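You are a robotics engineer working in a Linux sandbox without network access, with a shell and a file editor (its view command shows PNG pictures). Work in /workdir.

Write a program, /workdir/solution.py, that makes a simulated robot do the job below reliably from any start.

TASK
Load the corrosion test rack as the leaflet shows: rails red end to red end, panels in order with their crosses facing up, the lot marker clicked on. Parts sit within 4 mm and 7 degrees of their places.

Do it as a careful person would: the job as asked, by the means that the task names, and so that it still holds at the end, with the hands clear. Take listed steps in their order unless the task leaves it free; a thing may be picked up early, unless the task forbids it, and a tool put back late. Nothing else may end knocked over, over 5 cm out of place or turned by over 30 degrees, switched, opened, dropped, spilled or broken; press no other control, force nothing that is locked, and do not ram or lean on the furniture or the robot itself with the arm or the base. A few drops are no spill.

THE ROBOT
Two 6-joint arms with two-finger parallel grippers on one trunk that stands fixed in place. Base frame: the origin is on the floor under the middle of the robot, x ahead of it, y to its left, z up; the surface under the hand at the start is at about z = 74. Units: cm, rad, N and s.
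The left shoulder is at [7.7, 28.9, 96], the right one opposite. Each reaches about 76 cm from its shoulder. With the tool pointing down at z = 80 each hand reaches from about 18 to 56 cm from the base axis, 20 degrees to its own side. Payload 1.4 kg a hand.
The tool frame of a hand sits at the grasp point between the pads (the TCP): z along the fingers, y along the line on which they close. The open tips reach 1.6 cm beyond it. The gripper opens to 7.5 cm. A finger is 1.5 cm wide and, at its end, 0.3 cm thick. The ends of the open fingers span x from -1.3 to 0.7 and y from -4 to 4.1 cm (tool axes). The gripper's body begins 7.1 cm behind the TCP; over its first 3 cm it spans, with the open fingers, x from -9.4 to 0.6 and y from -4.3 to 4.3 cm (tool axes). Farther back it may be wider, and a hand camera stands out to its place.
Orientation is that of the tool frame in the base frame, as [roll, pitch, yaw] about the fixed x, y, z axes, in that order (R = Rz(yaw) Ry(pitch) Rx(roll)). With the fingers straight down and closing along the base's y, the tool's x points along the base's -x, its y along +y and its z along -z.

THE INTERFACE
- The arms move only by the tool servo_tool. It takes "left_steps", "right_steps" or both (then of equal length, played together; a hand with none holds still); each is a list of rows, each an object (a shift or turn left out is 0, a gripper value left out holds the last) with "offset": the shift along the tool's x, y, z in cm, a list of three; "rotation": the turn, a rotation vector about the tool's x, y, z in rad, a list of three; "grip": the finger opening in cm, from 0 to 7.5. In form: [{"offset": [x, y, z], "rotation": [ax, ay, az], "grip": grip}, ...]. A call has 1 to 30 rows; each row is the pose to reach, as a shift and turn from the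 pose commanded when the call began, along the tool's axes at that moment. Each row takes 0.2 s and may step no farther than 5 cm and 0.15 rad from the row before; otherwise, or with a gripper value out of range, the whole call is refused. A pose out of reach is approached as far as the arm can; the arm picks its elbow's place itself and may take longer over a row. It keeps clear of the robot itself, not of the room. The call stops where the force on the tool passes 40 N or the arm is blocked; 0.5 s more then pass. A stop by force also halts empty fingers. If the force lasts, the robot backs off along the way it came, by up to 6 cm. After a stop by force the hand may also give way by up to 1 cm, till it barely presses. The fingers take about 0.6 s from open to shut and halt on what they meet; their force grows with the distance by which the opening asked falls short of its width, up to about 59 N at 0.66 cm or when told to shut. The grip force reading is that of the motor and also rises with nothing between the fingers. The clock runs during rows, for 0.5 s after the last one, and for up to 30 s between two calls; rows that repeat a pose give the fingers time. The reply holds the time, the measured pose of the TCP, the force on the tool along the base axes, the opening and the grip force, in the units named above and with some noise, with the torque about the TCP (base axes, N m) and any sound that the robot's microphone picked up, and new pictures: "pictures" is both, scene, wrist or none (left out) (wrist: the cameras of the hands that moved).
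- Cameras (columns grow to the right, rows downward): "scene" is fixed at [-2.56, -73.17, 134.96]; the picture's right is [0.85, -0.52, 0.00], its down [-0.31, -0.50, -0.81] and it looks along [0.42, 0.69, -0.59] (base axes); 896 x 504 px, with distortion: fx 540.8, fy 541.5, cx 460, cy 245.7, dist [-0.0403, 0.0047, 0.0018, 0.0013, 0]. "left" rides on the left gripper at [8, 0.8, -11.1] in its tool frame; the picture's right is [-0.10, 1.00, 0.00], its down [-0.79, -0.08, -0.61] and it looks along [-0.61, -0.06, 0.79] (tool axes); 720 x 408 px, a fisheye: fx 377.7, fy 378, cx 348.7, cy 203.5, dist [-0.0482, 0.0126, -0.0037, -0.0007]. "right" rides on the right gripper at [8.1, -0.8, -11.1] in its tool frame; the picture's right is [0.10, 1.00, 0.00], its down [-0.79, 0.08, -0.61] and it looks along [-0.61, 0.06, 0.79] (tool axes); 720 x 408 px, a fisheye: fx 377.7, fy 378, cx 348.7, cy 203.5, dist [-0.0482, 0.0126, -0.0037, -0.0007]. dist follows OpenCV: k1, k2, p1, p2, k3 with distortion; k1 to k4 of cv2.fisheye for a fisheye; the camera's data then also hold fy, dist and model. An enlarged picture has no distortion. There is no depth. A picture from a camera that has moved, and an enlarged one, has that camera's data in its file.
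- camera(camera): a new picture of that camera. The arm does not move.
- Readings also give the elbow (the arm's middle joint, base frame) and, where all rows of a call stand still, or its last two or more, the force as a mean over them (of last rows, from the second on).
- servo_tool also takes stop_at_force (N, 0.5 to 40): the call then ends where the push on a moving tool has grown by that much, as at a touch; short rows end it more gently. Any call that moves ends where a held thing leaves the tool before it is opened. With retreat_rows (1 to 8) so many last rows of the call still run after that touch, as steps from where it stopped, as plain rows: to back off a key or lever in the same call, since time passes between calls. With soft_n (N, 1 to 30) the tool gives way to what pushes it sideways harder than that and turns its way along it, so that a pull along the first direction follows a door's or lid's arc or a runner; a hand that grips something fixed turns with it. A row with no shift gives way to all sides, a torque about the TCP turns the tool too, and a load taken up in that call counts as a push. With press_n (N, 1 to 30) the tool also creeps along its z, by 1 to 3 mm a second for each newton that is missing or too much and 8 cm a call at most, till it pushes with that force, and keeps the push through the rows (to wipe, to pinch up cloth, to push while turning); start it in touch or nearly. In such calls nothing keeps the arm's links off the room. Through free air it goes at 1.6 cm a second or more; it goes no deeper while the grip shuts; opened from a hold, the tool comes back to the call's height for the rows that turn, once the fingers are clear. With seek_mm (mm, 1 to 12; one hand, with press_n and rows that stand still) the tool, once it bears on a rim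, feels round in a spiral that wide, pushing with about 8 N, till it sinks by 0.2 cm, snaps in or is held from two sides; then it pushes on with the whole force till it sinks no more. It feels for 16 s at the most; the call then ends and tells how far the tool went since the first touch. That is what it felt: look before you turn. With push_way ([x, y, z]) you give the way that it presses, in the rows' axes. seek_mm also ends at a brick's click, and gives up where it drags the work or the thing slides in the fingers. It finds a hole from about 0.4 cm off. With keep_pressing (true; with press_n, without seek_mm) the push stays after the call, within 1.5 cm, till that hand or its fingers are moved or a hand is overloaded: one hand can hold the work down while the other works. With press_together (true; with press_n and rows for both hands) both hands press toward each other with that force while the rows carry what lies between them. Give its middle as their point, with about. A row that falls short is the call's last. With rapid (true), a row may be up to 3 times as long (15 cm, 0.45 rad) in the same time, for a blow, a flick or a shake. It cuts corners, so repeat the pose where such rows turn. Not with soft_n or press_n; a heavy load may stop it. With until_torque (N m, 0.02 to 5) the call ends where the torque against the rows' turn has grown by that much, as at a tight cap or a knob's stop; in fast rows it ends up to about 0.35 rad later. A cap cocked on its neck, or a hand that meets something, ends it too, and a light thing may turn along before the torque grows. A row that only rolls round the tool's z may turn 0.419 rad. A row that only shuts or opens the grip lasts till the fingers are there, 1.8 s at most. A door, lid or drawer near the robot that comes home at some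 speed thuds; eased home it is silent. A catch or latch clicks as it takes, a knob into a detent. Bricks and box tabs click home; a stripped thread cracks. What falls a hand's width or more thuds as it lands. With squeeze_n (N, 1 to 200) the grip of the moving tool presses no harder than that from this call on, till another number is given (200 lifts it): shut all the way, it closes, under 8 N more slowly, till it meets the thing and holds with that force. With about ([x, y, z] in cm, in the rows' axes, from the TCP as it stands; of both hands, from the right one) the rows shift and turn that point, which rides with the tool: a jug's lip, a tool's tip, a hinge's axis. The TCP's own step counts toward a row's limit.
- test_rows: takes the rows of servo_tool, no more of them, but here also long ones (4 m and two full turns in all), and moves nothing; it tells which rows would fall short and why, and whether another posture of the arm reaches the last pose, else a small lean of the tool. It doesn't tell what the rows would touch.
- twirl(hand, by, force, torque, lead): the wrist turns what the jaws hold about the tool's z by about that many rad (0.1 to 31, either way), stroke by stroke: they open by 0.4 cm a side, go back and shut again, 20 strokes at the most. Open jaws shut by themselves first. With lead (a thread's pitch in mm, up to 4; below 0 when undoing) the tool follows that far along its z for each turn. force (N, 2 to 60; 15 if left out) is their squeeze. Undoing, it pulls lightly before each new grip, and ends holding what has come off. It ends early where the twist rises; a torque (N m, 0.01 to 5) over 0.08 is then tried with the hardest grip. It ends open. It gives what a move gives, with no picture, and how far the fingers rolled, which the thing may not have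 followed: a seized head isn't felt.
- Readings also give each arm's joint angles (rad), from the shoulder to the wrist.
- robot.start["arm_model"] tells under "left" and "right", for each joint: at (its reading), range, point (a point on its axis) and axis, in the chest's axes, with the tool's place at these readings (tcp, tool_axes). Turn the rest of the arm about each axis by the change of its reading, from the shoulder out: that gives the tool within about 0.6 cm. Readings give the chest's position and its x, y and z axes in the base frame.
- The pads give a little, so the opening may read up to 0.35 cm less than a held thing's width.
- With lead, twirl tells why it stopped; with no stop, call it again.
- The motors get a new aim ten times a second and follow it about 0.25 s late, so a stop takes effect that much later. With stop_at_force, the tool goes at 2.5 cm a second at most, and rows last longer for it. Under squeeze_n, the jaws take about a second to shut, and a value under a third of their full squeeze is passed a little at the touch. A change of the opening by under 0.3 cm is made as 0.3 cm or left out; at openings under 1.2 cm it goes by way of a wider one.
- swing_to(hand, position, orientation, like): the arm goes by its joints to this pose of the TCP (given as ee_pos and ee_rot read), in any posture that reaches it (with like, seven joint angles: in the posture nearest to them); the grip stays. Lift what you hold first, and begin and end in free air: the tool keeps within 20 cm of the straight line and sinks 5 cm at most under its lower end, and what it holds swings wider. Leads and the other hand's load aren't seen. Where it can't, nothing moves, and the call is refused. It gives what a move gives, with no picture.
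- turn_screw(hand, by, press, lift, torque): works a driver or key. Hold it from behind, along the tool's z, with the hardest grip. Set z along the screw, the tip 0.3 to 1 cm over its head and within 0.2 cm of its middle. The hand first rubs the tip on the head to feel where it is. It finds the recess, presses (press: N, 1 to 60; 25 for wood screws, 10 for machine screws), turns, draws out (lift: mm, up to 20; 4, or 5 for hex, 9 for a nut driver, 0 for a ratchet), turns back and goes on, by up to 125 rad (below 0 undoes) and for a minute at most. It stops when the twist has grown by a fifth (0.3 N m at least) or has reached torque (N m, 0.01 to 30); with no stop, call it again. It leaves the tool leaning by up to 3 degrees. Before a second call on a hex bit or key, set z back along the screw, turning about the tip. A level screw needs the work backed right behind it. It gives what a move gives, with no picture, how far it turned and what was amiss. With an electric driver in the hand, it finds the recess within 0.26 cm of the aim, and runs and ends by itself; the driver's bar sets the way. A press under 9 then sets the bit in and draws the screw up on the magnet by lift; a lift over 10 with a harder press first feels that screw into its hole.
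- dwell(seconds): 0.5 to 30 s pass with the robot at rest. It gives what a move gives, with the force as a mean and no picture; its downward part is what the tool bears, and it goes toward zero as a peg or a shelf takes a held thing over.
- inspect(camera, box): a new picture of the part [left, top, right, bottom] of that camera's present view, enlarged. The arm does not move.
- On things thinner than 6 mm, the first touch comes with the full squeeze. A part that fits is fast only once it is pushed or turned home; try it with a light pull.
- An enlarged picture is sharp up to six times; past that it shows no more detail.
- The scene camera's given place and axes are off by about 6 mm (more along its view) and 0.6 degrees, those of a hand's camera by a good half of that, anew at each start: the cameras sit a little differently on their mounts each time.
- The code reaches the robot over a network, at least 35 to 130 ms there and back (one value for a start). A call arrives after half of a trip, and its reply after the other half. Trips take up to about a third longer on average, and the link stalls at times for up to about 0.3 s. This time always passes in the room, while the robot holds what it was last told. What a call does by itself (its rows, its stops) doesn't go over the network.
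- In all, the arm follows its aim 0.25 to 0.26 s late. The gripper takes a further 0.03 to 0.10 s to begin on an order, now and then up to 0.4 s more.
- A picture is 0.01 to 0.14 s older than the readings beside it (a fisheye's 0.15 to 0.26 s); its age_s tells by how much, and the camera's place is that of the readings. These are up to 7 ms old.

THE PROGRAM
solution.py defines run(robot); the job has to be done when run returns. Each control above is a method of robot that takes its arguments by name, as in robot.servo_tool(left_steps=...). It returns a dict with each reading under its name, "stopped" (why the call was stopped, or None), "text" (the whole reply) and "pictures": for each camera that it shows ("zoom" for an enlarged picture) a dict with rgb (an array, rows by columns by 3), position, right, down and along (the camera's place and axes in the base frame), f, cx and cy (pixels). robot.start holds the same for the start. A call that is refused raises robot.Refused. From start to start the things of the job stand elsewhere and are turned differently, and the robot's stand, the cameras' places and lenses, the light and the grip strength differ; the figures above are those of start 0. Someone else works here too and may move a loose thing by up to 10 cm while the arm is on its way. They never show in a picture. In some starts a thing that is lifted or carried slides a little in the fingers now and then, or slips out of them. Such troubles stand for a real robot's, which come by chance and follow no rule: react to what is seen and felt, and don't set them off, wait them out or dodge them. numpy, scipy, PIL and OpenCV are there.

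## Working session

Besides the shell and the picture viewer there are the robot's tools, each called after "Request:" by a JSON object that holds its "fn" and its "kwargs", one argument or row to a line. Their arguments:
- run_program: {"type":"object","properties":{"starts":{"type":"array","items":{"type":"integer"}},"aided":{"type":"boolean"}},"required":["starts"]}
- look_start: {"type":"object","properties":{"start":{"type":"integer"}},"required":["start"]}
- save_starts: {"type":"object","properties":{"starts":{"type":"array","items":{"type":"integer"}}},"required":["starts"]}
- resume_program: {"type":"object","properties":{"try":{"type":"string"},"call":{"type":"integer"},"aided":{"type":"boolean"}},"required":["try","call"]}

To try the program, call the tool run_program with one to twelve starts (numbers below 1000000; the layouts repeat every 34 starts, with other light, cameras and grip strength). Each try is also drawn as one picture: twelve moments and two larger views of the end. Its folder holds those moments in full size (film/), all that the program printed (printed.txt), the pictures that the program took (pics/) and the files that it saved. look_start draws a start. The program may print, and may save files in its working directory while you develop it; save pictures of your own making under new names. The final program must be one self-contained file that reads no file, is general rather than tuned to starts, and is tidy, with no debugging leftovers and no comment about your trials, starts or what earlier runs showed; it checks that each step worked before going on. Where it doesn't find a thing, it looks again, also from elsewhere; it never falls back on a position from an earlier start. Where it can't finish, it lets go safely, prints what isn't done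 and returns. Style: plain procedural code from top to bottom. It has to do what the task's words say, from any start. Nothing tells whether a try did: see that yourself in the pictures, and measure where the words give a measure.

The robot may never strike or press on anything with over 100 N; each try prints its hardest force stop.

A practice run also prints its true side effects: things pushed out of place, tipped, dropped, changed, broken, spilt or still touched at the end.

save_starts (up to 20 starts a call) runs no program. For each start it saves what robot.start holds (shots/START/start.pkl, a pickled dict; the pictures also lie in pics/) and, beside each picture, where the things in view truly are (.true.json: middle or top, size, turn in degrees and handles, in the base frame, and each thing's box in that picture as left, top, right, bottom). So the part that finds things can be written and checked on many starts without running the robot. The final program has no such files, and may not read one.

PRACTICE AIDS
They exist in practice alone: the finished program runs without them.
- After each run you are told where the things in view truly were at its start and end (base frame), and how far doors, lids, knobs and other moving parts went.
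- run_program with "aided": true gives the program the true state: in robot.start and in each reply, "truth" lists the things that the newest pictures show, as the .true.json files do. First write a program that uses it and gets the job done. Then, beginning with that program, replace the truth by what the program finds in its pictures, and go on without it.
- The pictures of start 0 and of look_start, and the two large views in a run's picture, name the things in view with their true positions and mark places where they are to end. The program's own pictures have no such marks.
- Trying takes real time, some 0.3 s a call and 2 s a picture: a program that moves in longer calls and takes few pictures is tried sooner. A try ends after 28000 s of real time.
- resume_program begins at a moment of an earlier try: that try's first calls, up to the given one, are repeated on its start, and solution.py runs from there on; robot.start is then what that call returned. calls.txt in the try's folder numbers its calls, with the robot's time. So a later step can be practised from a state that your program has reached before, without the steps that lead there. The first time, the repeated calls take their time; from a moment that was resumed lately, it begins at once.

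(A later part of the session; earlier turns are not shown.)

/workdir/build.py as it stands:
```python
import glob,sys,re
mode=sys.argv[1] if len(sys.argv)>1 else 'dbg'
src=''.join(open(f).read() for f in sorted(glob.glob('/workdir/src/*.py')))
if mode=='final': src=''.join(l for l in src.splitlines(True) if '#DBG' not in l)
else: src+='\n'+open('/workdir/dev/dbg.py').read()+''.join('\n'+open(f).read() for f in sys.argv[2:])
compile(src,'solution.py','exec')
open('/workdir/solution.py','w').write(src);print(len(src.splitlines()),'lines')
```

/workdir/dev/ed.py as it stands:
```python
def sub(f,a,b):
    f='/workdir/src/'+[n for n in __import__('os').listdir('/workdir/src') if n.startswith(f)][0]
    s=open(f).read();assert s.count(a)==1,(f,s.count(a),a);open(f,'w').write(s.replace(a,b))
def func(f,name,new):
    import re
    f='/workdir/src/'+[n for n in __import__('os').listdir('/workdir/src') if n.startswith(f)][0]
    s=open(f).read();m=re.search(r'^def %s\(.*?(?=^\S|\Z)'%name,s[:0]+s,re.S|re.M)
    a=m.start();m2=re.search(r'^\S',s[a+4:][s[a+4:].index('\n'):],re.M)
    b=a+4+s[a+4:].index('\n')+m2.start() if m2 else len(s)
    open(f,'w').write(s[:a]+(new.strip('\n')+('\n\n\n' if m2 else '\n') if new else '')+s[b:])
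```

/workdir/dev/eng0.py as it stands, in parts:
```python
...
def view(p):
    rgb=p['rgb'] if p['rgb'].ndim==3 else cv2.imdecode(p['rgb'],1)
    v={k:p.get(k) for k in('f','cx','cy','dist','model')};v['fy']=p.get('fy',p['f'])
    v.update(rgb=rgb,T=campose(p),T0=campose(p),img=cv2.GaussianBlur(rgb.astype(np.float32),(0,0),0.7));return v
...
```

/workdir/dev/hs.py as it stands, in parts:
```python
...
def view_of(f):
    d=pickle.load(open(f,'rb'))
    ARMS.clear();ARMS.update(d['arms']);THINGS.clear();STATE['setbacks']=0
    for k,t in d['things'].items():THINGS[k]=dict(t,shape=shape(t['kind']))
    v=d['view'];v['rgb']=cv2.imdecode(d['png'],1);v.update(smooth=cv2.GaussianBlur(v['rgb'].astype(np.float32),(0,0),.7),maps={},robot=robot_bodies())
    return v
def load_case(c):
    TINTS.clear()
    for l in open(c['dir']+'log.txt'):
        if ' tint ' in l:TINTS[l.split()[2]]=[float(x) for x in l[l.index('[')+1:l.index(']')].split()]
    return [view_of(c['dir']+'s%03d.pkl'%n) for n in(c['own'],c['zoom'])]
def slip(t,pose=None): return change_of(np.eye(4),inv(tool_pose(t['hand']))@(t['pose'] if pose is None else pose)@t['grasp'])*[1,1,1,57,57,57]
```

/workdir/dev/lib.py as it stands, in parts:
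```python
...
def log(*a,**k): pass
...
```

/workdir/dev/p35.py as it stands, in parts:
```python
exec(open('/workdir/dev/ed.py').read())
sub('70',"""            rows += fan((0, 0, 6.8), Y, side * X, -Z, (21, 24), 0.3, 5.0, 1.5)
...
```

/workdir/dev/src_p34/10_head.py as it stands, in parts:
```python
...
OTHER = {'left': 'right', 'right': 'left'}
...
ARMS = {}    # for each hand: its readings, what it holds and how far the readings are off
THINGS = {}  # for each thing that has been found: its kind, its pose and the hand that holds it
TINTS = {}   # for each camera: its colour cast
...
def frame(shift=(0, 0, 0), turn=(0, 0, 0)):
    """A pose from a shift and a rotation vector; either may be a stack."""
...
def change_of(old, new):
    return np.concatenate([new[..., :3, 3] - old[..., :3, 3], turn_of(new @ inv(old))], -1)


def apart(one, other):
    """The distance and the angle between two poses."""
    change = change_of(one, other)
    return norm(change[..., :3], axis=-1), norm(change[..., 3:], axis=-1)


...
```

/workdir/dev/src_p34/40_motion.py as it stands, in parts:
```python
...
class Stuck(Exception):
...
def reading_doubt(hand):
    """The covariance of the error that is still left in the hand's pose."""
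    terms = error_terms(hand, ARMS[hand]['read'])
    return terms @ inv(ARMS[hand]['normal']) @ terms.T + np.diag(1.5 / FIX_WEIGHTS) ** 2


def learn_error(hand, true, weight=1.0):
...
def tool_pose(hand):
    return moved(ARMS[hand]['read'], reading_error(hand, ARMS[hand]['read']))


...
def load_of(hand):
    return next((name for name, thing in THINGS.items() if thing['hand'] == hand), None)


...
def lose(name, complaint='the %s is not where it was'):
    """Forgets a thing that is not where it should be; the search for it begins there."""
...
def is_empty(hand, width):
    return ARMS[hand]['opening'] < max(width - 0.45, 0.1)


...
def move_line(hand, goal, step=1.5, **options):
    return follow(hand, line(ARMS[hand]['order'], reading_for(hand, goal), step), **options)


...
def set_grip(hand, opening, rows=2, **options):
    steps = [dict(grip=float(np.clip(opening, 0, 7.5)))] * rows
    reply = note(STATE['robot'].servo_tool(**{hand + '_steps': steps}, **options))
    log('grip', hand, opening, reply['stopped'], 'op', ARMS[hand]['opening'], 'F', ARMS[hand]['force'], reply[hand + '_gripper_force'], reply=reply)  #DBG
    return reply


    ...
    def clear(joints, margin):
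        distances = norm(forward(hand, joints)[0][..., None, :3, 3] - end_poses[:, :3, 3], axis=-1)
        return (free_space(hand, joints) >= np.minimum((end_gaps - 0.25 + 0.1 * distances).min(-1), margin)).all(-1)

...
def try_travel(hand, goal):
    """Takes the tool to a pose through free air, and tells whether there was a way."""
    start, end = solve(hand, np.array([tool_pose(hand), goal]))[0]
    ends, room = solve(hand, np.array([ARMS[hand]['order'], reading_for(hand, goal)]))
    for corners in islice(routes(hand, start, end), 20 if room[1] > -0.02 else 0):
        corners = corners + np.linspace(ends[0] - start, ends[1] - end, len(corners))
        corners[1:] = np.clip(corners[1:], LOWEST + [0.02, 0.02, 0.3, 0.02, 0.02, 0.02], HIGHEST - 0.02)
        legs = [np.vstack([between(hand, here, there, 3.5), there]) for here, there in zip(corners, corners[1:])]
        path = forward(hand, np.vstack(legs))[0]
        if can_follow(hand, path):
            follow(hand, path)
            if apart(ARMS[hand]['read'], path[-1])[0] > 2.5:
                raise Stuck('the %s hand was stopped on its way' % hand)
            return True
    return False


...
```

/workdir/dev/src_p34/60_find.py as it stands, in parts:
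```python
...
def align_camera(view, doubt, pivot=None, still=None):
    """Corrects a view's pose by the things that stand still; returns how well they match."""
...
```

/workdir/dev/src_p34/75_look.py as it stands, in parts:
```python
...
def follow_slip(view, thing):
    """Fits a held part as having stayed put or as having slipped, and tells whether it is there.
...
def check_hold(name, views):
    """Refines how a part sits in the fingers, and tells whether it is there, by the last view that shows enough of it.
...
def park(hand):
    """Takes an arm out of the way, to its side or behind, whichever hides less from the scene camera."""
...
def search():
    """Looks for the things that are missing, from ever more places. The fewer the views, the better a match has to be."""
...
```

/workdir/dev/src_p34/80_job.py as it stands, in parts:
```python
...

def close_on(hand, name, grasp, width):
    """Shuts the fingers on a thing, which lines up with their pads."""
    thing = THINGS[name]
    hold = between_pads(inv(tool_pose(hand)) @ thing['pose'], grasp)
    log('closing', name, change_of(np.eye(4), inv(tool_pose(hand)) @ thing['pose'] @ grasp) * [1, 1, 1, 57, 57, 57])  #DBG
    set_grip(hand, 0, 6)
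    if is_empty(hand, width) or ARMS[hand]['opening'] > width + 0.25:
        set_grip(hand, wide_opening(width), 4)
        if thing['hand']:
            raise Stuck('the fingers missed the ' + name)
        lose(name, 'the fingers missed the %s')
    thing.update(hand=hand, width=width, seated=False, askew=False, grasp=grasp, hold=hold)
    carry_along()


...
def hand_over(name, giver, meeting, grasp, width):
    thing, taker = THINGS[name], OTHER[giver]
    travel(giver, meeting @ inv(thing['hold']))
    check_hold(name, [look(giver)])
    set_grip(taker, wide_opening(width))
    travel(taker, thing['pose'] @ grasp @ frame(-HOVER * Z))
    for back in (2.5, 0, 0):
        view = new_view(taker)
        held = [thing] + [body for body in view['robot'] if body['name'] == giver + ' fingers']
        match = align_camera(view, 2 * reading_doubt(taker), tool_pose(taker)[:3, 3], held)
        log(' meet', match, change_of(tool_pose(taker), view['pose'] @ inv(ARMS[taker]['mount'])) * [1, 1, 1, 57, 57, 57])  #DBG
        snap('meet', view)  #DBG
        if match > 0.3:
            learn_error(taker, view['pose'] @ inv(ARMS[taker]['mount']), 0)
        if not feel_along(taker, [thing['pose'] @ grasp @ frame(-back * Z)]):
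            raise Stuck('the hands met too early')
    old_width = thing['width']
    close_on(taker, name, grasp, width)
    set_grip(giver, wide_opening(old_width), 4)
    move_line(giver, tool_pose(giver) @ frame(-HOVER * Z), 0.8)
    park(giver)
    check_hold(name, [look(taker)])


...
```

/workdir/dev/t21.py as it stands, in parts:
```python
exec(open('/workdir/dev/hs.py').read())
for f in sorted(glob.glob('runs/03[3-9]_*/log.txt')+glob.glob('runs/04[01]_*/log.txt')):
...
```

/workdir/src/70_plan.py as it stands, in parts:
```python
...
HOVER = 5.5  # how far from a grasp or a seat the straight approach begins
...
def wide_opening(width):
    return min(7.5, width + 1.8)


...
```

View /workdir/my/m.png

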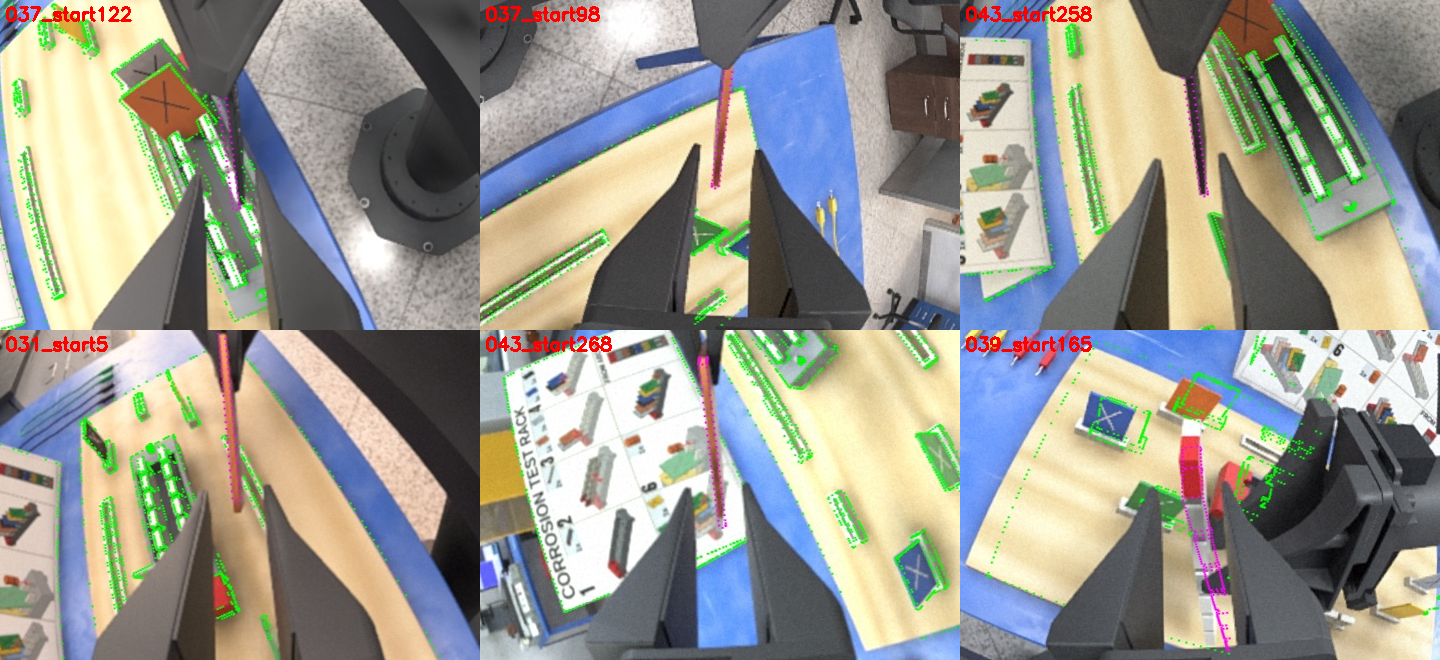

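```bash
cd /workdir && cat > dev/t26.py <<'EOF'
exec(open('/workdir/dev/hs.py').read())
def meet(view,name,taker,giver):
    thing=THINGS[name];best=None
    fingers=[b for b in view['robot'] if b['name']==giver+' fingers']
    out=[]
    for slipped in (0,1):
        v=dict(view,robot=[dict(b) for b in view['robot']]);t=dict(thing)
        if slipped:
            THINGS[name]=t;there=follow_slip(v,t)
        m=align_camera(v,2*reading_doubt(taker),tool_pose(taker)[:3,3],[t]+[b for b in v['robot'] if b['name']==giver+' fingers'])
        THINGS[name]=t
        rel=change_of(thing['pose'],view['pose']@inv(v['pose'])@t['pose'])
        there=follow_slip(v,t)
        rel2=change_of(thing['pose'],view['pose']@inv(v['pose'])@t['pose'])
        out.append((m,there,rel,rel2,slip(t)-slip(thing)));THINGS[name]=thing
    return out
files=sorted(glob.glob('/workdir/runs/03[79]_*/log.txt')+glob.glob('/workdir/runs/04*/log.txt'))
for f in files:
    L=open(f).read().split('\n');d=f[:-7];TINTS.clear();last=-9
    for l in L:
        if ' tint ' in l:TINTS[l.split()[2]]=[float(x) for x in l[l.index('[')+1:l.index(']')].split()]
    for l in L:
        m=re.search(r'snap (\d+) meet (\w+)',l)
        if m:
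            n=int(m.group(1));first=n!=last+1;last=n
            if not first and '262' not in d:continue
            v=view_of(d+'s%03d.pkl'%n);taker=m.group(2);v['pose']=tool_pose(taker)@ARMS[taker]['mount'];name=load_of(OTHER[taker])
            o=meet(v,name,taker,OTHER[taker])
            print(d[14:-1],n,name[:6],' | '.join('%.2f %s %.2f>%.2f slip %s'%(a,str(b)[0],norm(c[:3]),norm(e[:3]),g[[0,2,4]].round(1)) for a,b,c,e,g in o),'diff %.2f'%norm((o[0][2]-o[1][3])[:3]),flush=True)
EOF
python3 dev/t26.py 2>&1 | tail -50
```

```text
037_start105 134 black 0.69 T 0.17>0.16 slip [0. 0. 0.] | 0.69 T 0.17>0.17 slip [ 0. -0.  0.] diff 0.01
037_start122 79 black 0.19 F 0.18>0.18 slip [0. 0. 0.] | 0.25 T 0.28>0.26 slip [ 0.1 -0.3 -0.2] diff 0.16
037_start122 84 black 0.64 T 0.28>0.28 slip [ 0. -0.  0.] | 0.64 T 0.28>0.28 slip [ 0. -0.  0.] diff 0.00
037_start97 23 second 0.66 T 0.36>0.38 slip [-0.  0. -0.] | 0.70 T 0.46>0.44 slip [-0.1  0.2 -0.5] diff 0.11
037_start98 51 copper 0.21 T 0.16>0.14 slip [ 0. -0.  0.] | 0.20 T 0.20>0.19 slip [-0.1  0.1 -0.1] diff 0.11
037_start98 56 copper 0.57 T 0.10>0.10 slip [ 0.  -0.  -0.1] | 0.57 T 0.10>0.10 slip [ 0. -0. -0.] diff 0.02
037_start98 61 copper 0.70 T 0.37>0.37 slip [ 0. -0.  0.] | 0.62 T 0.84>0.46 slip [ 0.1 -0.1  0.2] diff 0.12
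039_start136 25 second 0.83 T 0.34>0.34 slip [-0. -0. -0.] | 0.77 T 0.41>0.40 slip [-0.1  0.3  1.1] diff 0.08
039_start154 50 zinc 0.69 T 0.59>0.59 slip [ 0.  0. -0.] | 0.69 T 0.59>0.59 slip [ 0.  0. -0.] diff 0.00
039_start165 15 first  0.65 T 1.51>1.52 slip [ 0. -0.  0.] | 0.40 T 2.34>1.84 slip [ 0.8 -1.3 -1.4] diff 1.54
039_start45 82 copper 0.67 T 0.21>0.21 slip [-0. -0.  0.] | 0.75 T 0.72>0.70 slip [-0.2  0.5 -0.7] diff 0.49
039_start45 87 copper 0.60 T 0.33>0.33 slip [ 0. -0. -0.] | 0.60 T 0.36>0.36 slip [ 0.  -0.  -0.1] diff 0.03
040_start136 24 second 0.74 T 0.78>0.78 slip [ 0. -0.  0.] | 0.58 T 1.50>1.49 slip [-0.6  1.   0.6] diff 0.98
040_start45 53 zinc 0.70 T 0.23>0.23 slip [-0.  -0.  -0.1] | 0.71 T 0.19>0.19 slip [-0.  -0.  -0.2] diff 0.05
041_start204 24 second 0.71 T 0.22>0.22 slip [-0. -0. -0.] | 0.64 T 0.26>0.25 slip [0.2 0.  0.1] diff 0.18
041_start222 57 zinc 0.67 T 0.22>0.22 slip [0. 0. 0.] | 0.67 T 0.22>0.22 slip [0. 0. 0.] diff 0.01
041_start224 81 black 0.74 T 0.21>0.22 slip [ 0. -0. -0.] | 0.74 T 0.13>0.13 slip [-0.  -0.  -0.5] diff 0.12
041_start233 23 second 0.67 T 0.53>0.53 slip [-0.  0. -0.] | 0.52 T 0.89>0.48 slip [ 0.1  0.3 -0.2] diff 0.07
041_start233 74 black 0.57 T 0.22>0.22 slip [ 0.   0.  -0.1] | 0.54 T 0.25>0.25 slip [ 0.  0. -0.] diff 0.05
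043_start238 25 second 0.80 T 0.43>0.43 slip [-0.  0.  0.] | 0.74 T 0.41>0.41 slip [0.1 0.1 0.3] diff 0.04
043_start241 66 copper 0.74 T 0.54>0.54 slip [ 0. -0. -0.] | 0.61 T 0.90>0.56 slip [ 0.1  0.1 -0.1] diff 0.05
043_start256 52 zinc 0.71 T 0.21>0.20 slip [-0. -0.  0.] | 0.70 T 0.20>0.20 slip [0. 0. 0.] diff 0.01
043_start258 84 black 0.18 T 0.23>0.25 slip [ 0. -0. -0.] | 0.23 T 0.22>0.21 slip [ 0.2 -0.2 -0.3] diff 0.08
043_start258 89 black 0.64 T 0.20>0.19 slip [-0.   0.  -0.1] | 0.62 T 0.21>0.20 slip [-0.   0.  -0.1] diff 0.03
043_start262 56 copper 0.42 T 0.26>1.69 slip [ 0.9  1.3 -0.7] | 0.65 T 2.02>1.86 slip [ 1.   1.4 -0.1] diff 1.76
043_start262 57 copper 0.41 T 0.25>1.43 slip [ 0.8  1.3 -0.8] | 0.49 T 0.97>1.16 slip [ 0.8  1.  -0.6] diff 1.32
043_start262 58 copper 0.41 T 0.06>1.54 slip [ 0.8  1.3 -0.9] | 0.67 T 1.55>1.57 slip [ 0.9  1.3 -0.8] diff 1.58
043_start267 25 second 0.64 T 1.36>1.36 slip [-0.  0. -0.] | 0.45 T 2.10>1.27 slip [-0.   0.1 -2.4] diff 0.15
043_start268 49 copper 0.70 T 0.32>0.32 slip [ 0.  -0.  -0.1] | 0.70 T 0.32>0.32 slip [ 0.  -0.  -0.1] diff 0.01
043_start268 54 copper 0.43 T 0.26>0.26 slip [ 0.  -0.  -0.1] | 0.33 T 1.15>0.30 slip [ 0.1 -0.1 12.7] diff 0.28
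043_start268 59 copper 0.67 T 0.08>0.08 slip [0. 0. 0.] | 0.68 T 0.66>0.66 slip [-0.3  0.6 -0.4] diff 0.65
043_start296 60 copper 0.59 T 0.10>0.13 slip [-0.1 -0.1 -0. ] | 0.57 T 0.13>0.17 slip [-0.1 -0.1 -0.2] diff 0.20
```

```bash
cd /workdir && cat > dev/p36.py <<'EOF'
exec(open('/workdir/dev/ed.py').read())
sub('80',"""def close_on(hand, name, grasp, width):
    \"\"\"Shuts the fingers on a thing, which lines up with their pads.\"\"\"
""","""def close_on(hand, name, grasp, width, least=0):
    \"\"\"Shuts the fingers, to no less than the given opening, on a thing, which lines up with their pads.\"\"\"
""")
sub('80',"""    set_grip(hand, 0, 6)
    if is_empty(hand, width) or""","""    set_grip(hand, least, 6)
    if is_empty(hand, width) or""")
sub('80',"""            learn_error(taker, view['pose'] @ inv(ARMS[taker]['mount']), 0)
""","""            learn_error(taker, view['pose'] @ inv(ARMS[taker]['mount']), 0)
            check_hold(name, [view])
""")
sub('80',"""    close_on(taker, name, grasp, width)
    set_grip(giver, wide_opening(old_width), 4)
    move_line(giver, tool_pose(giver) @ frame(-HOVER * Z), 0.8)
    park(giver)
""","""    close_on(taker, name, grasp, width, max(width - 0.9, 0))  # should the part fall, the fingers must not catch the other hand
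    set_grip(giver, wide_opening(old_width), 4)
    move_line(giver, tool_pose(giver) @ frame(-HOVER * Z), 0.8)
    if is_empty(taker, width):
        lose(name, 'the %s fell between the hands')
    set_grip(taker, 0)
    park(giver)
""")
sub('40',"""            if apart(ARMS[hand]['read'], path[-1])[0] > 2.5:
                raise""","""            distance, angle = apart(ARMS[hand]['read'], path[-1])
            if distance > 2.5 or angle > 0.1:
                ARMS[hand]['order'] = ARMS[hand]['read']
                raise""")
EOF
python3 dev/p36.py; python3 - <<'EOF'
import glob,re,numpy as np
A=[]
for f in sorted(glob.glob('/workdir/runs/0[34]*/log.txt')):
    for l in open(f):
        m=re.search(r'servo \w+ (\d+) F .* lag \[(.*?)\]',l)
        if m and int(m.group(1))>6 and 'stopped' not in l and 'out of reach' not in l:
            x=np.array(m.group(2).split(),float);A.append((np.linalg.norm(x[:3]),np.linalg.norm(x[3:]),f[14:-8]))
B=np.array([a[:2] for a in A]);print(len(B),np.percentile(B,[50,90,99,99.9],axis=0).round(2))
print([(round(a,1),round(b,1),c) for a,b,c in A if a>1.8 or b>4])
EOF
for s in 258 241 268; do ./ev 043 $s 7 | cut -c1-140 | head -36; done
```

```text
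5650 [[0.19 0.34]
 [0.37 0.61]
 [0.69 0.97]
 [1.32 2.18]]
[(np.float64(2.2), np.float64(4.8), '039_start165'), (np.float64(2.1), np.float64(10.8), '043_start262'), (np.float64(3.0), np.float64(10.7), '043_start262'), (np.float64(7.5), np.float64(9.6), '043_start262')]
  match second rail edges 0.81 0.81 335.0 [-0. -0.02 -0. -0. -0.02 0.06]
  seat check second rail True [-0. -0.02 -0. ] 0.02 spread 0.27 1
  STEP zinc pick right 0.34 0.3 [ 0. 0. -1. 0. 0. 7.11]
250.1 s42r
  match zinc edges 0.34 0.45 94.0 [ 0.23 -0.12 0. -0.03 -0.37 5.58]
250.1 s43sz
  match zinc edges 0.0 0.0 0.0 [0. 0. 0. 0. 0. 0.]
  SETBACK the zinc is not where it was 

  stage 0 [ 0.1 -0.01 3.38] [ 0.26 -0.34 0.23] error 0.11
609.5 s108l
619.2 s109r
619.2 s110rz
  match blue edges 0.86 0.87 108.0 [-0.01 -0.02 0. -0.09 0.03 0.03]
  match blue edges 0.55 0.57 88.0 [ 0. 0.05 0.02 0.02 -0.05 0.04]
  hold blue [ 0.1 -0. 0.05 0.03 0.01 -0.03] there [True, False] 2
  SETBACK cannot make out how the blue sits in the fingers 

  stage 0 [ 0.21 -0.22 3.47] [-0.02 -0.13 0.15] error 0.31
635.9 s112l
646.3 s113r
646.3 s114rz
  match blue edges 0.87 0.87 109.0 [-0.01 -0.01 -0.01 -0.13 0.03 0.03]
  match blue edges 0.81 0.85 42.0 [ 0. -0.03 -0.01 -0.23 -0.01 0. ]
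  hold blue [ 0.12 -0. 0.07 0.02 -0.28 -0.07] there [True, True] 2
  SETBACK no clear way for the right hand 

  match copper edges 0.92 0.94 43.0 [ 0. -0. 0. 0. -0.01 0. ]
  closing copper [ 0.18 -0.11 0.1 0.19 0.02 0.05]
290.5 s50l
  match copper edges 0.9 0.92 44.0 [ 0.01 -0.01 -0.01 -0.07 -0.04 -0.03]
  hold copper [ 0.18 0.01 0.1 0.01 -0.05 0.05] there [True] 1
  STEP copper place left 1.13 None
  servo left 25 F [-4.6 8.3 -0.6] op 0.0 lag [ 8.29 3.32 -0.08 1.81 21.87 -22.81] TEXT stopped in row 17 (left hand): the held thing left th
  SETBACK the copper is not where it was 

316.1 s54sz
  match copper edges 0.89 0.9 85.0 [-0.01 0.01 0. 0. -0. -0.03]
  STEP press copper right 3 0.54
333.4 s55r
  match copper edges 0.71 0.73 141.0 [ 0.01 -0.01 -0.01 0.01 0.01 0.06]
335.9 s56r
  match copper edges 0.69 0.71 136.0 [ 0. -0.01 -0.01 0.01 0. -0.15]
  SETBACK there is no way to bring the copper to its place 

  stage 0 [ 0.32 -0.12 3.2 ] [ 0.06 -0.61 0.25] error 0.35
649.9 s109l
659.2 s110r
659.2 s111rz
  match blue edges 0.85 0.85 111.0 [ 0.03 -0.01 -0.01 -0.04 -0.09 -0.03]
  match blue edges 0.76 0.86 41.0 [ 0. 0.08 0.02 -0.26 0.01 -0.01]
  hold blue [ 0.12 0.02 -0.12 -0.06 -0.24 0.13] there [True, True] 2
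  SETBACK no clear way for the right hand 

564.7 s80r
  match black edges 0.81 0.81 109.0 [-0.01 0.02 -0.01 0.04 0.03 0.01]
  hold black [ 0.07 -0. 0.35 0.03 -3.98 -0.01] there [True] 1
  stage 2 [-0.16 -0.02 0.14] [-0.12 0.01 -0.19] error 0.17
568.2 s81r
  match black edges 0.48 0.81 106.0 [ 0.01 -0.29 -0.23 -2.98 -0.12 -0.01]
  hold black [ 0.12 0. 0.48 -0.01 -6.96 0.01] there [True] 1
  SETBACK the black or the base has shifted 

  stage 0 [-0.11 0.19 3.15] [0.47 0.38 0.06] error 0.22
817.4 s128r
829.0 s129l
829.0 s130lz
  match green edges 0.7 0.81 72.0 [-0. 0.01 0.01 0.04 0.06 -0.02]
  match green edges 0.41 0.85 103.0 [ 0.16 0.33 -0.92 0.06 -2.28 -0.82]
  hold green [ 0.88 0.01 1.02 0.01 -2.12 0.08] there [True, True] 2
  SETBACK the green or the base has shifted 
```

```bash
cd /workdir && cat > dev/p37.py <<'EOF'
exec(open('/workdir/dev/ed.py').read())
sub('80',"""    old_width = thing['width']
    close_on(taker, name, grasp, width, max(width - 0.9, 0))  # should the part fall, the fingers must not catch the other hand
""","""    old_width, least = thing['width'], max(width - 0.9, 0)  # should the part fall, the fingers must not catch the other hand
    close_on(taker, name, grasp, width, least)
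""")
sub('80',"""    set_grip(taker, 0)
    park(giver)
""","""    if least:
        set_grip(taker, 0)
    park(giver)
""")
EOF
python3 dev/p37.py && python3 build.py dbg && grep -E "STEP black|closing black|hold black" runs/043_start262/log.txt runs/043_start296/log.txt | cut -c6-150 | head -24
```

```text
2450 lines
043_start262/log.txt: 649.2 STEP black pick right 4.26 5.0 [-0.91 -0.   -0.41  1.06  0.    7.32]
043_start262/log.txt: 666.6 STEP black pick right 5.42 5.0 [-0.91 -0.   -0.41  1.06  0.    7.32]
043_start262/log.txt: 678.7 closing black [ 0.02 -0.06  0.02  0.36 -0.   -0.17]
043_start262/log.txt: 683.5   hold black [-0.05 -0.   -0.01  0.03 -0.09 -0.05] there [True] 1
043_start262/log.txt: 683.5 STEP black place right 1.63 None 
043_start262/log.txt: 689.8   hold black [-0.07 -0.01 -0.01  0.03 -0.16 -0.05] there [True] 1
043_start262/log.txt: 700.1   hold black [-0.07 -0.01  0.16  0.03 -3.03 -0.12] there [True, True] 2
043_start262/log.txt: 712.3   hold black [-0.03  0.    0.18 -0.   -2.95 -0.  ] there [True] 1
043_start262/log.txt: 715.9   hold black [-0.01  0.    0.18 -0.   -2.91 -0.  ] there [True] 1
043_start262/log.txt: 719.4   hold black [-0.01  0.    0.17  0.   -2.87 -0.01] there [True] 1
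043_start262/log.txt: 725.4   hold black [-0.    0.    0.17 -0.   -2.85  0.  ] there [True] 1
043_start296/log.txt: 473.7 STEP black pick right 4.4 5.0 [-0.91 -0.   -0.41  1.06  0.    7.32]
043_start296/log.txt: 491.9 closing black [ 0.39  0.12 -0.02 -0.06  0.67  0.01]
043_start296/log.txt: 496.6   hold black [ 0.37  0.02 -0.05 -0.09  0.79  0.17] there [True] 1
043_start296/log.txt: 496.6 STEP black place right 1.63 None 
043_start296/log.txt: 503.0   hold black [ 0.35  0.02 -0.05 -0.11  0.82  0.21] there [True] 1
043_start296/log.txt: 511.0   hold black [ 0.36  0.01 -0.03 -0.07  0.59  0.27] there [False, True] 2
043_start296/log.txt: 520.8   hold black [ 0.35  0.03 -0.04 -0.11  0.63  0.21] there [True] 1
043_start296/log.txt: 526.6   hold black [ 0.35  0.01 -0.03 -0.04  0.63  0.06] there [True] 1
```

Request:
{"fn": "run_program", "kwargs": {
  "starts": [330,302,292,301,290,243,246,252]
}}

```text
start 330: the program ran to its end; ended at 967 s after 653 calls; force stops 0; side effects: none; picture: runs/044_start330/film.png
truly, at the start (base frame, cm): panel rack base middle [42.1, -10.5, 77.4], turned 139.0 degrees; slotted rail middle [49.2, -7.0, 76.7], turned -45.0 degrees; slotted rail middle [62.7, 6.4, 76.7], turned 135.0 degrees; zinc plated test panel middle [75.7, -18.8, 78.9], turned -135.0 degrees; copper plated test panel middle [48.3, 18.8, 78.9], turned 45.0 degrees; black oxide test panel middle [75.0, -8.2, 78.9], turned -135.0 degrees; blue painted test panel middle [37.7, 19.6, 78.9], turned -135.0 degrees; yellow painted test panel middle [65.1, -18.0, 78.9], turned 45.0 degrees; green painted test panel middle [38.3, 9.0, 78.9], turned -135.0 degrees; lot marker middle [72.3, -24.3, 76.1], turned 84.0 degrees; red banana plug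 middle [35.8, 35.2, 74.6], turned -45.0 degrees; red banana plug middle [33.0, 38.0, 74.6], turned -45.0 degrees; yellow banana plug middle [29.8, 41.2, 74.6], turned -45.0 degrees; yellow banana plug middle [27.0, 44.0, 74.6], turned -45.0 degrees; corrosion test kit board middle [54.6, -1.7, 75.3], turned -45.0 degrees; red test lead middle [45.3, 47.5, 74.3]
truly, at the end (base frame, cm): panel rack base middle [43.2, -8.5, 77.4], turned 135.0 degrees; slotted rail middle [42.2, -9.5, 78.2], turned 135.0 degrees; slotted rail middle [44.3, -7.4, 78.2], turned 135.0 degrees; zinc plated test panel middle [49.0, -14.3, 81.5], turned 135.0 degrees; copper plated test panel middle [47.0, -12.2, 81.5], turned 135.0 degrees; black oxide test panel middle [45.0, -10.2, 81.5], turned 135.0 degrees; blue painted test panel middle [42.9, -8.1, 81.5], turned 135.0 degrees; yellow painted test panel middle [40.9, -6.1, 81.5], turned 135.0 degrees; green painted test panel middle [38.8, -4.0, 81.5], turned 135.0 degrees; lot marker middle [35.1, -0.4, 79.9], turned 139.0 degrees; yellow banana plug middle [27.0, 44.0, 74.6], turned -45.0 degrees; yellow banana plug middle [29.8, 41.2, 74.6], turned -45.0 degrees; yellow test lead middle [39.3, 53.4, 74.3]; red banana plug middle [33.0, 38.0, 74.6], turned -45.0 degrees; red banana plug middle [35.8, 35.2, 74.6], turned -45.0 degrees; red test lead middle [45.3, 47.5, 74.3]

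start 302: the program ran to its end; ended at 886 s after 606 calls; force stops 0; side effects: none; picture: runs/044_start302/film.png
truly, at the start (base frame, cm): panel rack base middle [52.4, -17.8, 77.4], turned 92.0 degrees; slotted rail middle [40.9, -8.6, 76.7], turned -92.0 degrees; slotted rail middle [59.9, -9.1, 76.7], turned 88.0 degrees; zinc plated test panel middle [50.7, -35.9, 78.9], turned 178.0 degrees; copper plated test panel middle [58.9, 9.9, 78.9], turned -2.0 degrees; black oxide test panel middle [57.9, -28.1, 78.9], turned 178.0 degrees; blue painted test panel middle [52.2, 18.1, 78.9], turned 178.0 degrees; yellow painted test panel middle [43.9, -27.7, 78.9], turned -2.0 degrees; green painted test panel middle [45.0, 10.3, 78.9], turned 178.0 degrees; lot marker middle [33.8, -13.2, 76.1], turned -44.0 degrees; corrosion test kit board middle [48.4, -8.8, 75.3], turned -92.0 degrees; red banana plug middle [60.2, 29.5, 74.6], turned -90.0 degrees; red banana plug middle [60.2, 33.5, 74.6], turned -90.0 degrees; black banana plug middle [60.2, -47.5, 74.6], turned -90.0 degrees; black banana plug middle [60.2, -51.5, 74.6], turned -90.0 degrees; green banana plug middle [60.2, -56.0, 74.6], turned -90.0 degrees
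truly, at the end (base frame, cm): panel rack base middle [52.3, -17.8, 77.4], turned 92.0 degrees; slotted rail middle [53.8, -17.7, 78.2], turned 92.0 degrees; slotted rail middle [50.9, -17.8, 78.2], turned 92.0 degrees; zinc plated test panel middle [52.7, -26.0, 81.5], turned 92.0 degrees; copper plated test panel middle [52.6, -23.1, 81.5], turned 92.0 degrees; black oxide test panel middle [52.5, -20.2, 81.5], turned 92.0 degrees; blue painted test panel middle [52.4, -17.3, 81.5], turned 92.0 degrees; yellow painted test panel middle [52.1, -14.4, 81.5], turned 92.0 degrees; green painted test panel middle [52.1, -11.5, 81.5], turned 92.0 degrees; lot marker middle [51.9, -6.4, 79.9], turned 125.0 degrees

start 292: the program ran to its end; ended at 910 s after 628 calls; force stops 0; side effects: none; picture: runs/044_start292/film.png
truly, at the start (base frame, cm): panel rack base middle [34.3, -1.8, 77.4], turned 91.0 degrees; slotted rail middle [40.7, -9.1, 76.7], turned -90.0 degrees; slotted rail middle [61.9, -11.5, 76.7], turned 89.0 degrees; zinc plated test panel middle [51.0, -36.1, 78.9], turned 180.0 degrees; copper plated test panel middle [58.3, 9.8, 78.9], turned 0.0 degrees; black oxide test panel middle [58.1, -28.2, 78.9], turned 180.0 degrees; blue painted test panel middle [51.4, 17.9, 78.9], turned 180.0 degrees; yellow painted test panel middle [44.1, -28.1, 78.9], turned 0.0 degrees; green painted test panel middle [44.3, 9.9, 78.9], turned 180.0 degrees; lot marker middle [35.3, -31.0, 76.1], turned 13.0 degrees; corrosion test kit board middle [48.2, -9.1, 75.3], turned -90.0 degrees; black banana plug middle [60.2, -47.5, 74.6], turned -90.0 degrees; black banana plug middle [60.2, -51.5, 74.6], turned -90.0 degrees; red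 banana plug middle [60.2, 29.5, 74.6], turned -90.0 degrees; green banana plug middle [60.2, -56.0, 74.6], turned -90.0 degrees; red banana plug middle [60.2, 33.5, 74.6], turned -90.0 degrees
truly, at the end (base frame, cm): panel rack base middle [35.5, -2.5, 77.4], turned 89.0 degrees; slotted rail middle [34.0, -2.4, 78.2], turned 90.0 degrees; slotted rail middle [37.0, -2.4, 78.2], turned 89.0 degrees; zinc plated test panel middle [35.4, -10.6, 81.5], turned 89.0 degrees; copper plated test panel middle [35.5, -7.8, 81.5], turned 89.0 degrees; black oxide test panel middle [35.6, -4.9, 81.5], turned 89.0 degrees; blue painted test panel middle [35.6, -2.0, 81.5], turned 89.0 degrees; yellow painted test panel middle [35.4, 1.0, 81.5], turned 89.0 degrees; green painted test panel middle [35.6, 3.8, 81.5], turned 89.0 degrees; lot marker middle [35.6, 8.9, 79.9], turned 63.0 degrees
setback second rail no clear way for the left hand
setback black the hands met too early

start 301: the program ran to its end; ended at 874 s after 547 calls; force stops 0; side effects: none; picture: runs/044_start301/film.png
truly, at the start (base frame, cm): panel rack base middle [41.5, -9.0, 77.4], turned -90.0 degrees; slotted rail middle [32.0, -9.0, 76.7], turned -90.0 degrees; slotted rail middle [58.6, -10.3, 74.4], turned 98.0 degrees; zinc plated test panel middle [42.5, -36.0, 78.9], turned 180.0 degrees; copper plated test panel middle [49.5, 10.0, 78.9], turned 0.0 degrees; black oxide test panel middle [49.5, -28.0, 78.9], turned 180.0 degrees; blue painted test panel middle [42.5, 18.0, 78.9], turned 180.0 degrees; yellow painted test panel middle [35.5, -28.0, 78.9], turned 0.0 degrees; green painted test panel middle [35.5, 10.0, 78.9], turned 180.0 degrees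; lot marker middle [27.7, -39.2, 76.1], turned 73.0 degrees; corrosion test kit board middle [39.5, -9.0, 75.3], turned -90.0 degrees; red banana plug middle [50.2, 29.5, 74.6], turned -90.0 degrees; red banana plug middle [50.2, 33.5, 74.6], turned -90.0 degrees; yellow banana plug middle [50.2, 38.0, 74.6], turned -90.0 degrees; yellow banana plug middle [50.2, 42.0, 74.6], turned -90.0 degrees
truly, at the end (base frame, cm): panel rack base middle [41.6, -9.0, 77.4], turned -90.0 degrees; slotted rail middle [43.1, -9.0, 78.2], turned -90.0 degrees; slotted rail middle [40.1, -9.0, 78.2], turned -90.0 degrees; zinc plated test panel middle [41.6, -0.7, 81.5], turned -90.0 degrees; copper plated test panel middle [41.5, -3.6, 81.5], turned -90.0 degrees; black oxide test panel middle [41.8, -6.5, 81.5], turned -90.0 degrees; blue painted test panel middle [41.6, -9.4, 81.5], turned -90.0 degrees; yellow painted test panel middle [41.6, -12.3, 81.5], turned -90.0 degrees; green painted test panel middle [41.6, -15.2, 81.5], turned -90.0 degrees; lot marker middle [41.7, -20.4, 79.9], turned -146.0 degrees; yellow banana plug middle [50.2, 42.0, 74.6], turned -90.0 degrees; yellow banana plug middle [50.2, 38.0, 74.6], turned -90.0 degrees; red banana plug middle [50.2, 33.5, 74.6], turned -90.0 degrees
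setback green the green or the base has shifted
setback marker the marker is not where it was

start 290: the program ran to its end; ended at 1041 s after 731 calls; force stops 0; side effects: none; picture: runs/044_start290/film.png
truly, at the start (base frame, cm): panel rack base middle [43.0, 6.0, 77.4], turned 141.0 degrees; slotted rail middle [40.4, 28.4, 76.7], turned -50.0 degrees; slotted rail middle [48.3, 37.0, 76.7], turned 135.0 degrees; zinc plated test panel middle [61.6, 12.0, 78.9], turned -135.0 degrees; copper plated test panel middle [33.7, 49.2, 78.9], turned 45.0 degrees; black oxide test panel middle [60.8, 22.6, 78.9], turned -135.0 degrees; blue painted test panel middle [23.1, 49.8, 78.9], turned -135.0 degrees; yellow painted test panel middle [51.0, 12.6, 78.9], turned 45.0 degrees; green painted test panel middle [23.9, 39.2, 78.9], turned -135.0 degrees; lot marker middle [54.6, 12.9, 76.1], turned 149.0 degrees; corrosion test kit board middle [40.2, 28.8, 75.3], turned -45.0 degrees; red banana plug middle [21.7, 63.4, 74.6], turned -45.0 degrees; red banana plug middle [18.9, 66.3, 74.6], turned -45.0 degrees; leaflet middle [59.9, 56.1, 87.3], turned -34.0 degrees; yellow banana plug middle [15.7, 69.4, 74.6], turned -45.0 degrees
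truly, at the end (base frame, cm): panel rack base middle [44.2, 6.9, 77.4], turned 136.0 degrees; slotted rail middle [43.1, 5.8, 78.2], turned 136.0 degrees; slotted rail middle [45.2, 8.0, 78.2], turned 136.0 degrees; zinc plated test panel middle [50.1, 1.2, 81.5], turned 136.0 degrees; copper plated test panel middle [48.1, 3.3, 81.5], turned 136.0 degrees; black oxide test panel middle [45.9, 5.2, 81.5], turned 136.0 degrees; blue painted test panel middle [43.8, 7.2, 81.5], turned 136.0 degrees; yellow painted test panel middle [41.7, 9.2, 81.5], turned 136.0 degrees; green painted test panel middle [39.6, 11.2, 81.5], turned 136.0 degrees; lot marker middle [36.0, 14.7, 79.9], turned 64.0 degrees; red banana plug middle [21.7, 63.4, 74.6], turned -45.0 degrees; red banana plug middle [18.9, 66.3, 74.6], turned -45.0 degrees; yellow banana plug middle [15.7, 69.4, 74.6], turned -45.0 degrees; yellow banana plug middle [12.8, 72.3, 74.6], turned -45.0 degrees; red test lead middle [31.1, 75.7, 74.3]; yellow test lead middle [25.1, 81.7, 74.3]
setback first rail the hand met something above the base
setback zinc the zinc or the base has shifted

start 243: the program ran to its end; ended at 805 s after 539 calls; force stops 0; side effects: none; picture: runs/044_start243/film.png
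truly, at the start (base frame, cm): panel rack base middle [42.2, -8.7, 77.4], turned -89.0 degrees; slotted rail middle [35.6, -10.8, 76.7], turned 95.0 degrees; slotted rail middle [51.7, -8.4, 76.7], turned 91.0 degrees; zinc plated test panel middle [43.9, -35.6, 78.9], turned -179.0 degrees; copper plated test panel middle [49.8, 10.5, 78.9], turned 1.0 degrees; black oxide test panel middle [50.7, -27.5, 78.9], turned -179.0 degrees; blue painted test panel middle [42.6, 18.4, 78.9], turned -179.0 degrees; yellow painted test panel middle [36.7, -27.8, 78.9], turned 1.0 degrees; green painted test panel middle [35.8, 10.2, 78.9], turned -179.0 degrees; lot marker middle [29.5, -34.6, 76.1], turned -53.0 degrees; black banana plug middle [50.2, -47.5, 74.6], turned -90.0 degrees; black banana plug middle [50.2, -51.5, 74.6], turned -90.0 degrees; red banana plug middle [50.2, 29.5, 74.6], turned -90.0 degrees; green banana plug middle [50.2, -56.0, 74.6], turned -90.0 degrees; corrosion test kit board middle [40.2, -8.7, 75.3], turned -89.0 degrees; red banana plug middle [50.2, 33.5, 74.6], turned -90.0 degrees
truly, at the end (base frame, cm): panel rack base middle [42.2, -8.8, 77.4], turned -89.0 degrees; slotted rail middle [43.7, -8.8, 78.2], turned -89.0 degrees; slotted rail middle [40.7, -8.9, 78.2], turned -89.0 degrees; zinc plated test panel middle [42.1, -0.6, 81.5], turned -89.0 degrees; copper plated test panel middle [42.1, -3.5, 81.5], turned -89.0 degrees; black oxide test panel middle [42.1, -6.4, 81.5], turned -89.0 degrees; blue painted test panel middle [42.3, -9.3, 81.5], turned -89.0 degrees; yellow painted test panel middle [42.3, -12.2, 81.5], turned -89.0 degrees; green painted test panel middle [42.4, -15.1, 81.5], turned -89.0 degrees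; lot marker middle [42.5, -20.2, 79.9], turned -113.0 degrees; green banana plug middle [50.2, -56.0, 74.6], turned -90.0 degrees; black banana plug middle [50.2, -51.5, 74.6], turned -90.0 degrees; green banana plug middle [50.2, -60.0, 74.6], turned -90.0 degrees; black banana plug middle [50.2, -47.5, 74.6], turned -90.0 degrees; yellow banana plug middle [50.2, 42.0, 74.6], turned -90.0 degrees; yellow banana plug middle [50.2, 38.0, 74.6], turned -90.0 degrees
setback second rail the second rail does not sit right

start 246: the program ran to its end; ended at 742 s after 492 calls; force stops 0; side effects: none; picture: runs/044_start246/film.png
truly, at the start (base frame, cm): panel rack base middle [49.2, -17.5, 77.4], turned -95.0 degrees; slotted rail middle [37.3, -19.0, 76.7], turned -89.0 degrees; slotted rail middle [56.3, -18.8, 76.7], turned 91.0 degrees; zinc plated test panel middle [48.2, -45.9, 78.9], turned -179.0 degrees; copper plated test panel middle [54.6, 0.2, 78.9], turned 1.0 degrees; black oxide test panel middle [55.1, -37.8, 78.9], turned -179.0 degrees; blue painted test panel middle [47.4, 8.1, 78.9], turned -179.0 degrees; yellow painted test panel middle [41.1, -38.0, 78.9], turned 1.0 degrees; green painted test panel middle [40.6, 0.0, 78.9], turned -179.0 degrees; lot marker middle [41.1, -44.7, 76.1], turned 55.0 degrees; corrosion test kit board middle [44.8, -18.9, 75.3], turned -89.0 degrees; red banana plug middle [55.2, 19.5, 74.6], turned -90.0 degrees; red banana plug middle [55.2, 23.5, 74.6], turned -90.0 degrees
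truly, at the end (base frame, cm): panel rack base middle [49.3, -17.6, 77.4], turned -95.0 degrees; slotted rail middle [47.8, -17.4, 78.2], turned -95.0 degrees; slotted rail middle [50.8, -17.7, 78.2], turned -95.0 degrees; zinc plated test panel middle [50.0, -9.4, 81.5], turned -95.0 degrees; copper plated test panel middle [49.8, -12.3, 81.5], turned -95.0 degrees; black oxide test panel middle [49.5, -15.1, 81.5], turned -95.0 degrees; blue painted test panel middle [49.3, -18.0, 81.5], turned -95.0 degrees; yellow painted test panel middle [49.1, -20.9, 81.5], turned -95.0 degrees; green painted test panel middle [48.7, -23.8, 81.5], turned -95.0 degrees; lot marker middle [48.3, -28.9, 79.9], turned -99.0 degrees; black banana plug middle [55.2, -57.5, 74.6], turned -90.0 degrees; black banana plug middle [55.2, -61.5, 74.6], turned -90.0 degrees; green banana plug middle [55.2, -66.0, 74.6], turned -90.0 degrees

start 252: the program ran to its end; ended at 791 s after 510 calls; force stops 0; side effects: none; picture: runs/044_start252/film.png
truly, at the start (base frame, cm): panel rack base middle [46.5, -14.0, 77.4], turned -90.0 degrees; slotted rail middle [37.0, -14.0, 76.7], turned -90.0 degrees; slotted rail middle [56.0, -14.0, 76.7], turned 90.0 degrees; zinc plated test panel middle [47.5, -41.0, 78.9], turned 180.0 degrees; copper plated test panel middle [54.5, 5.0, 78.9], turned 0.0 degrees; black oxide test panel middle [54.5, -33.0, 78.9], turned 180.0 degrees; blue painted test panel middle [47.5, 13.0, 78.9], turned 180.0 degrees; yellow painted test panel middle [40.5, -33.0, 78.9], turned 0.0 degrees; green painted test panel middle [40.5, 5.0, 78.9], turned 180.0 degrees; lot marker middle [37.8, -44.7, 76.1], turned -10.0 degrees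; corrosion test kit board middle [44.5, -14.0, 75.3], turned -90.0 degrees; red banana plug middle [55.2, 24.5, 74.6], turned -90.0 degrees; red banana plug middle [55.2, 28.5, 74.6], turned -90.0 degrees
truly, at the end (base frame, cm): panel rack base middle [46.5, -14.0, 77.4], turned -90.0 degrees; slotted rail middle [48.1, -14.0, 78.2], turned -90.0 degrees; slotted rail middle [45.0, -14.0, 78.2], turned -90.0 degrees; zinc plated test panel middle [46.6, -5.8, 81.5], turned -90.0 degrees; copper plated test panel middle [46.6, -8.7, 81.5], turned -90.0 degrees; black oxide test panel middle [46.7, -11.6, 81.5], turned -90.0 degrees; blue painted test panel middle [46.7, -14.5, 81.5], turned -90.0 degrees; yellow painted test panel middle [46.6, -17.4, 81.5], turned -90.0 degrees; green painted test panel middle [46.7, -20.3, 81.5], turned -90.0 degrees; lot marker middle [46.6, -25.4, 79.9], turned -103.0 degrees
```

```bash
cd /workdir; for p in "292 hands.met" "290 met.something" "243 does.not.sit" "301 marker.is.not"; do set -- $p; echo "== $1"; grep -B11 -E "SETBACK.*$2" runs/044_start$1/log.txt | sed -e 's/ cpu.*//' -e 's/  */ /g' | cut -c1-150; done
```

```text
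== 292
 421.0 servo left 3 F [1. 2.2 0.6] op 2.15 lag [-0.08 0.01 0.26 0.09 -0.54 -0.21]
 422.3 servo left 3 F [-1.2 -0.3 0. ] op 2.15 lag [-0.08 -0.03 0.33 -0. -0.71 -0.31]
 423.7 servo left 3 F [2.2 2.8 0.8] op 2.15 lag [ 0.01 -0.04 0.28 -0.1 -0.4 0.02]
 425.0 servo left 3 F [2.2 1.9 0.9] op 2.15 lag [-0.06 -0.01 0.26 -0.06 -0.45 -0.11]
 426.4 servo left 3 F [0.1 0.5 0.9] op 2.15 lag [ 0.03 0.01 0.38 -0.02 -0.74 -0.22]
 426.4 meet 0.2 [ 0.57 -0.15 0.43 0. -0.37 -0.11]
 426.4 snap 77 meet left
 427.7 servo left 2 F [ 2.3 2. -0.1] op 2.15 lag [ 0.01 0.03 0.26 0.03 -0.55 -0.24]
 429.1 servo left 3 F [1.3 1.4 0.4] op 2.15 lag [ 0.03 0.03 0.38 0.03 -0.7 -0.27]
 430.4 servo left 3 F [1.3 1.6 1.1] op 2.15 lag [ 0.07 0.01 0.42 0.09 -1.08 -0.26]
 431.8 servo left 3 F [-0.9 3.8 2.3] op 2.15 lag [ 0.1 0.06 0.48 0.08 -1.37 -0.28]
 431.8 SETBACK the hands met too early
== 290
 50.3 locate left 0.76 [ 1.75 0.69 -0.2 1.32 -0.75 -0.09]
 50.3 snap 7 look left
 50.3 match base edges 0.79 0.79 346.0 colours 1.0 59 [-0.01 0.01 0. -0.01 0. -0.03]
 52.5 servo left 5 F [-1.7 0.6 1.2] op 7.49 lag [ 0.07 -0.1 0.16 -0.04 -0.18 -0.18]
 52.5 locate left 0.46 [ 0.21 0.17 -0.32 0.55 -0.3 0.05]
 52.5 locate left 0.46 [ 0.34 0.1 -0.42 0.97 -0.21 0.47]
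 52.5 locate left 0.84 [ 0.07 0.13 -0.02 0.11 0.06 0.2 ]
 52.5 snap 8 look left
 52.5 match base edges 0.4 0.67 367.0 colours 1.0 64 [ 0.08 -0.22 0.03 4.97 -6.59 -0.01]
 54.2 servo left 2 F [ 2.2 -0.5 6.9] op 7.49 lag [-0.16 -0.15 0.26 -0.76 0.67 -0.26]
 55.6 servo left 3 F [-4.5 1.1 6. ] op 7.49 lag [-0.57 -0.68 0.27 -2.12 1.71 -0.4 ]
 55.6 SETBACK the hand met something above the base
== 243
 187.4 inserted [0.11 0.12 0.45] [ 0.32 0.57 -0.7 ]
 189.6 grip right 1.45 None op 1.42 F [-1.7 -1.9 1.3] 0.1
 191.2 servo right 4 F [-0.9 -0.1 -2.1] op 1.42 lag [ 0.03 -0.05 -0.11 0.13 -0.21 0.01]
 192.9 servo right 4 F [-0.1 -0.7 -1.1] op 1.42 lag [ 0.05 0.01 -0.17 0.01 0.13 0. ]
 192.9 locate right 0.75 [-0.1 0.08 -0.1 -0.03 -0.13 0.23]
 192.9 snap 29 look right
 192.9 zoom scene 0.67 [ 0.04 0.13 -0.08]
 192.9 snap 30 zoom scene
 192.9 match base edges 0.66 0.66 1028.0 colours 1.0 51 [ 0.02 -0.02 0. 0. 0. -0.06]
 192.9 match second rail edges 0.56 0.75 260.0 colours 0.82 51 [ 0.13 0.08 0.95 4.68 -0.08 -0.9 ]
 192.9 seat check second rail True [ 0.12 -0.07 0.94] 4.68 spread 0.12 2
 192.9 SETBACK the second rail does not sit right
== 301
 741.0 STEP marker pick right 0.89 1.8 [ 0.88 0. -0.47 -0.98 0. 0.67]
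 749.1 servo left 28 F [ 1.3 1.6 -0.9] op 1.19 lag [-0.12 -0.05 -0.61 -0.48 0.01 -0.08]
 750.7 servo left 4 F [ 0.9 -0.1 0. ] op 1.19 lag [-0.01 -0.02 -0.58 -0.32 -0.05 0.09]
 752.0 grip right 3.6 None op 3.63 F [ 0.4 -0.3 0.2] 0.1
 756.5 servo right 18 F [-2.2 1.7 1.1] op 3.63 lag [-0.07 0.15 0.17 0.08 -0.31 -0.16]
 756.5 locate right 0.73 [ 0.11 0.05 -0.09 0.04 -0.07 -0.11]
 756.5 snap 123 look right
 756.5 match marker edges 0.06 0.28 106.0 colours 0.0 104 [ 1.01 -1.09 0.01 0.01 -0.01 -0.09]
 756.5 zoom scene 0.25 [-0.05 0.03 0.02]
 756.5 snap 124 zoom scene
 756.5 match marker edges 0.04 0.26 75.0 colours 0.0 26 [ 1.06 1.4 0.03 0. 0.17 -0.95]
 756.5 SETBACK the marker is not where it was
```

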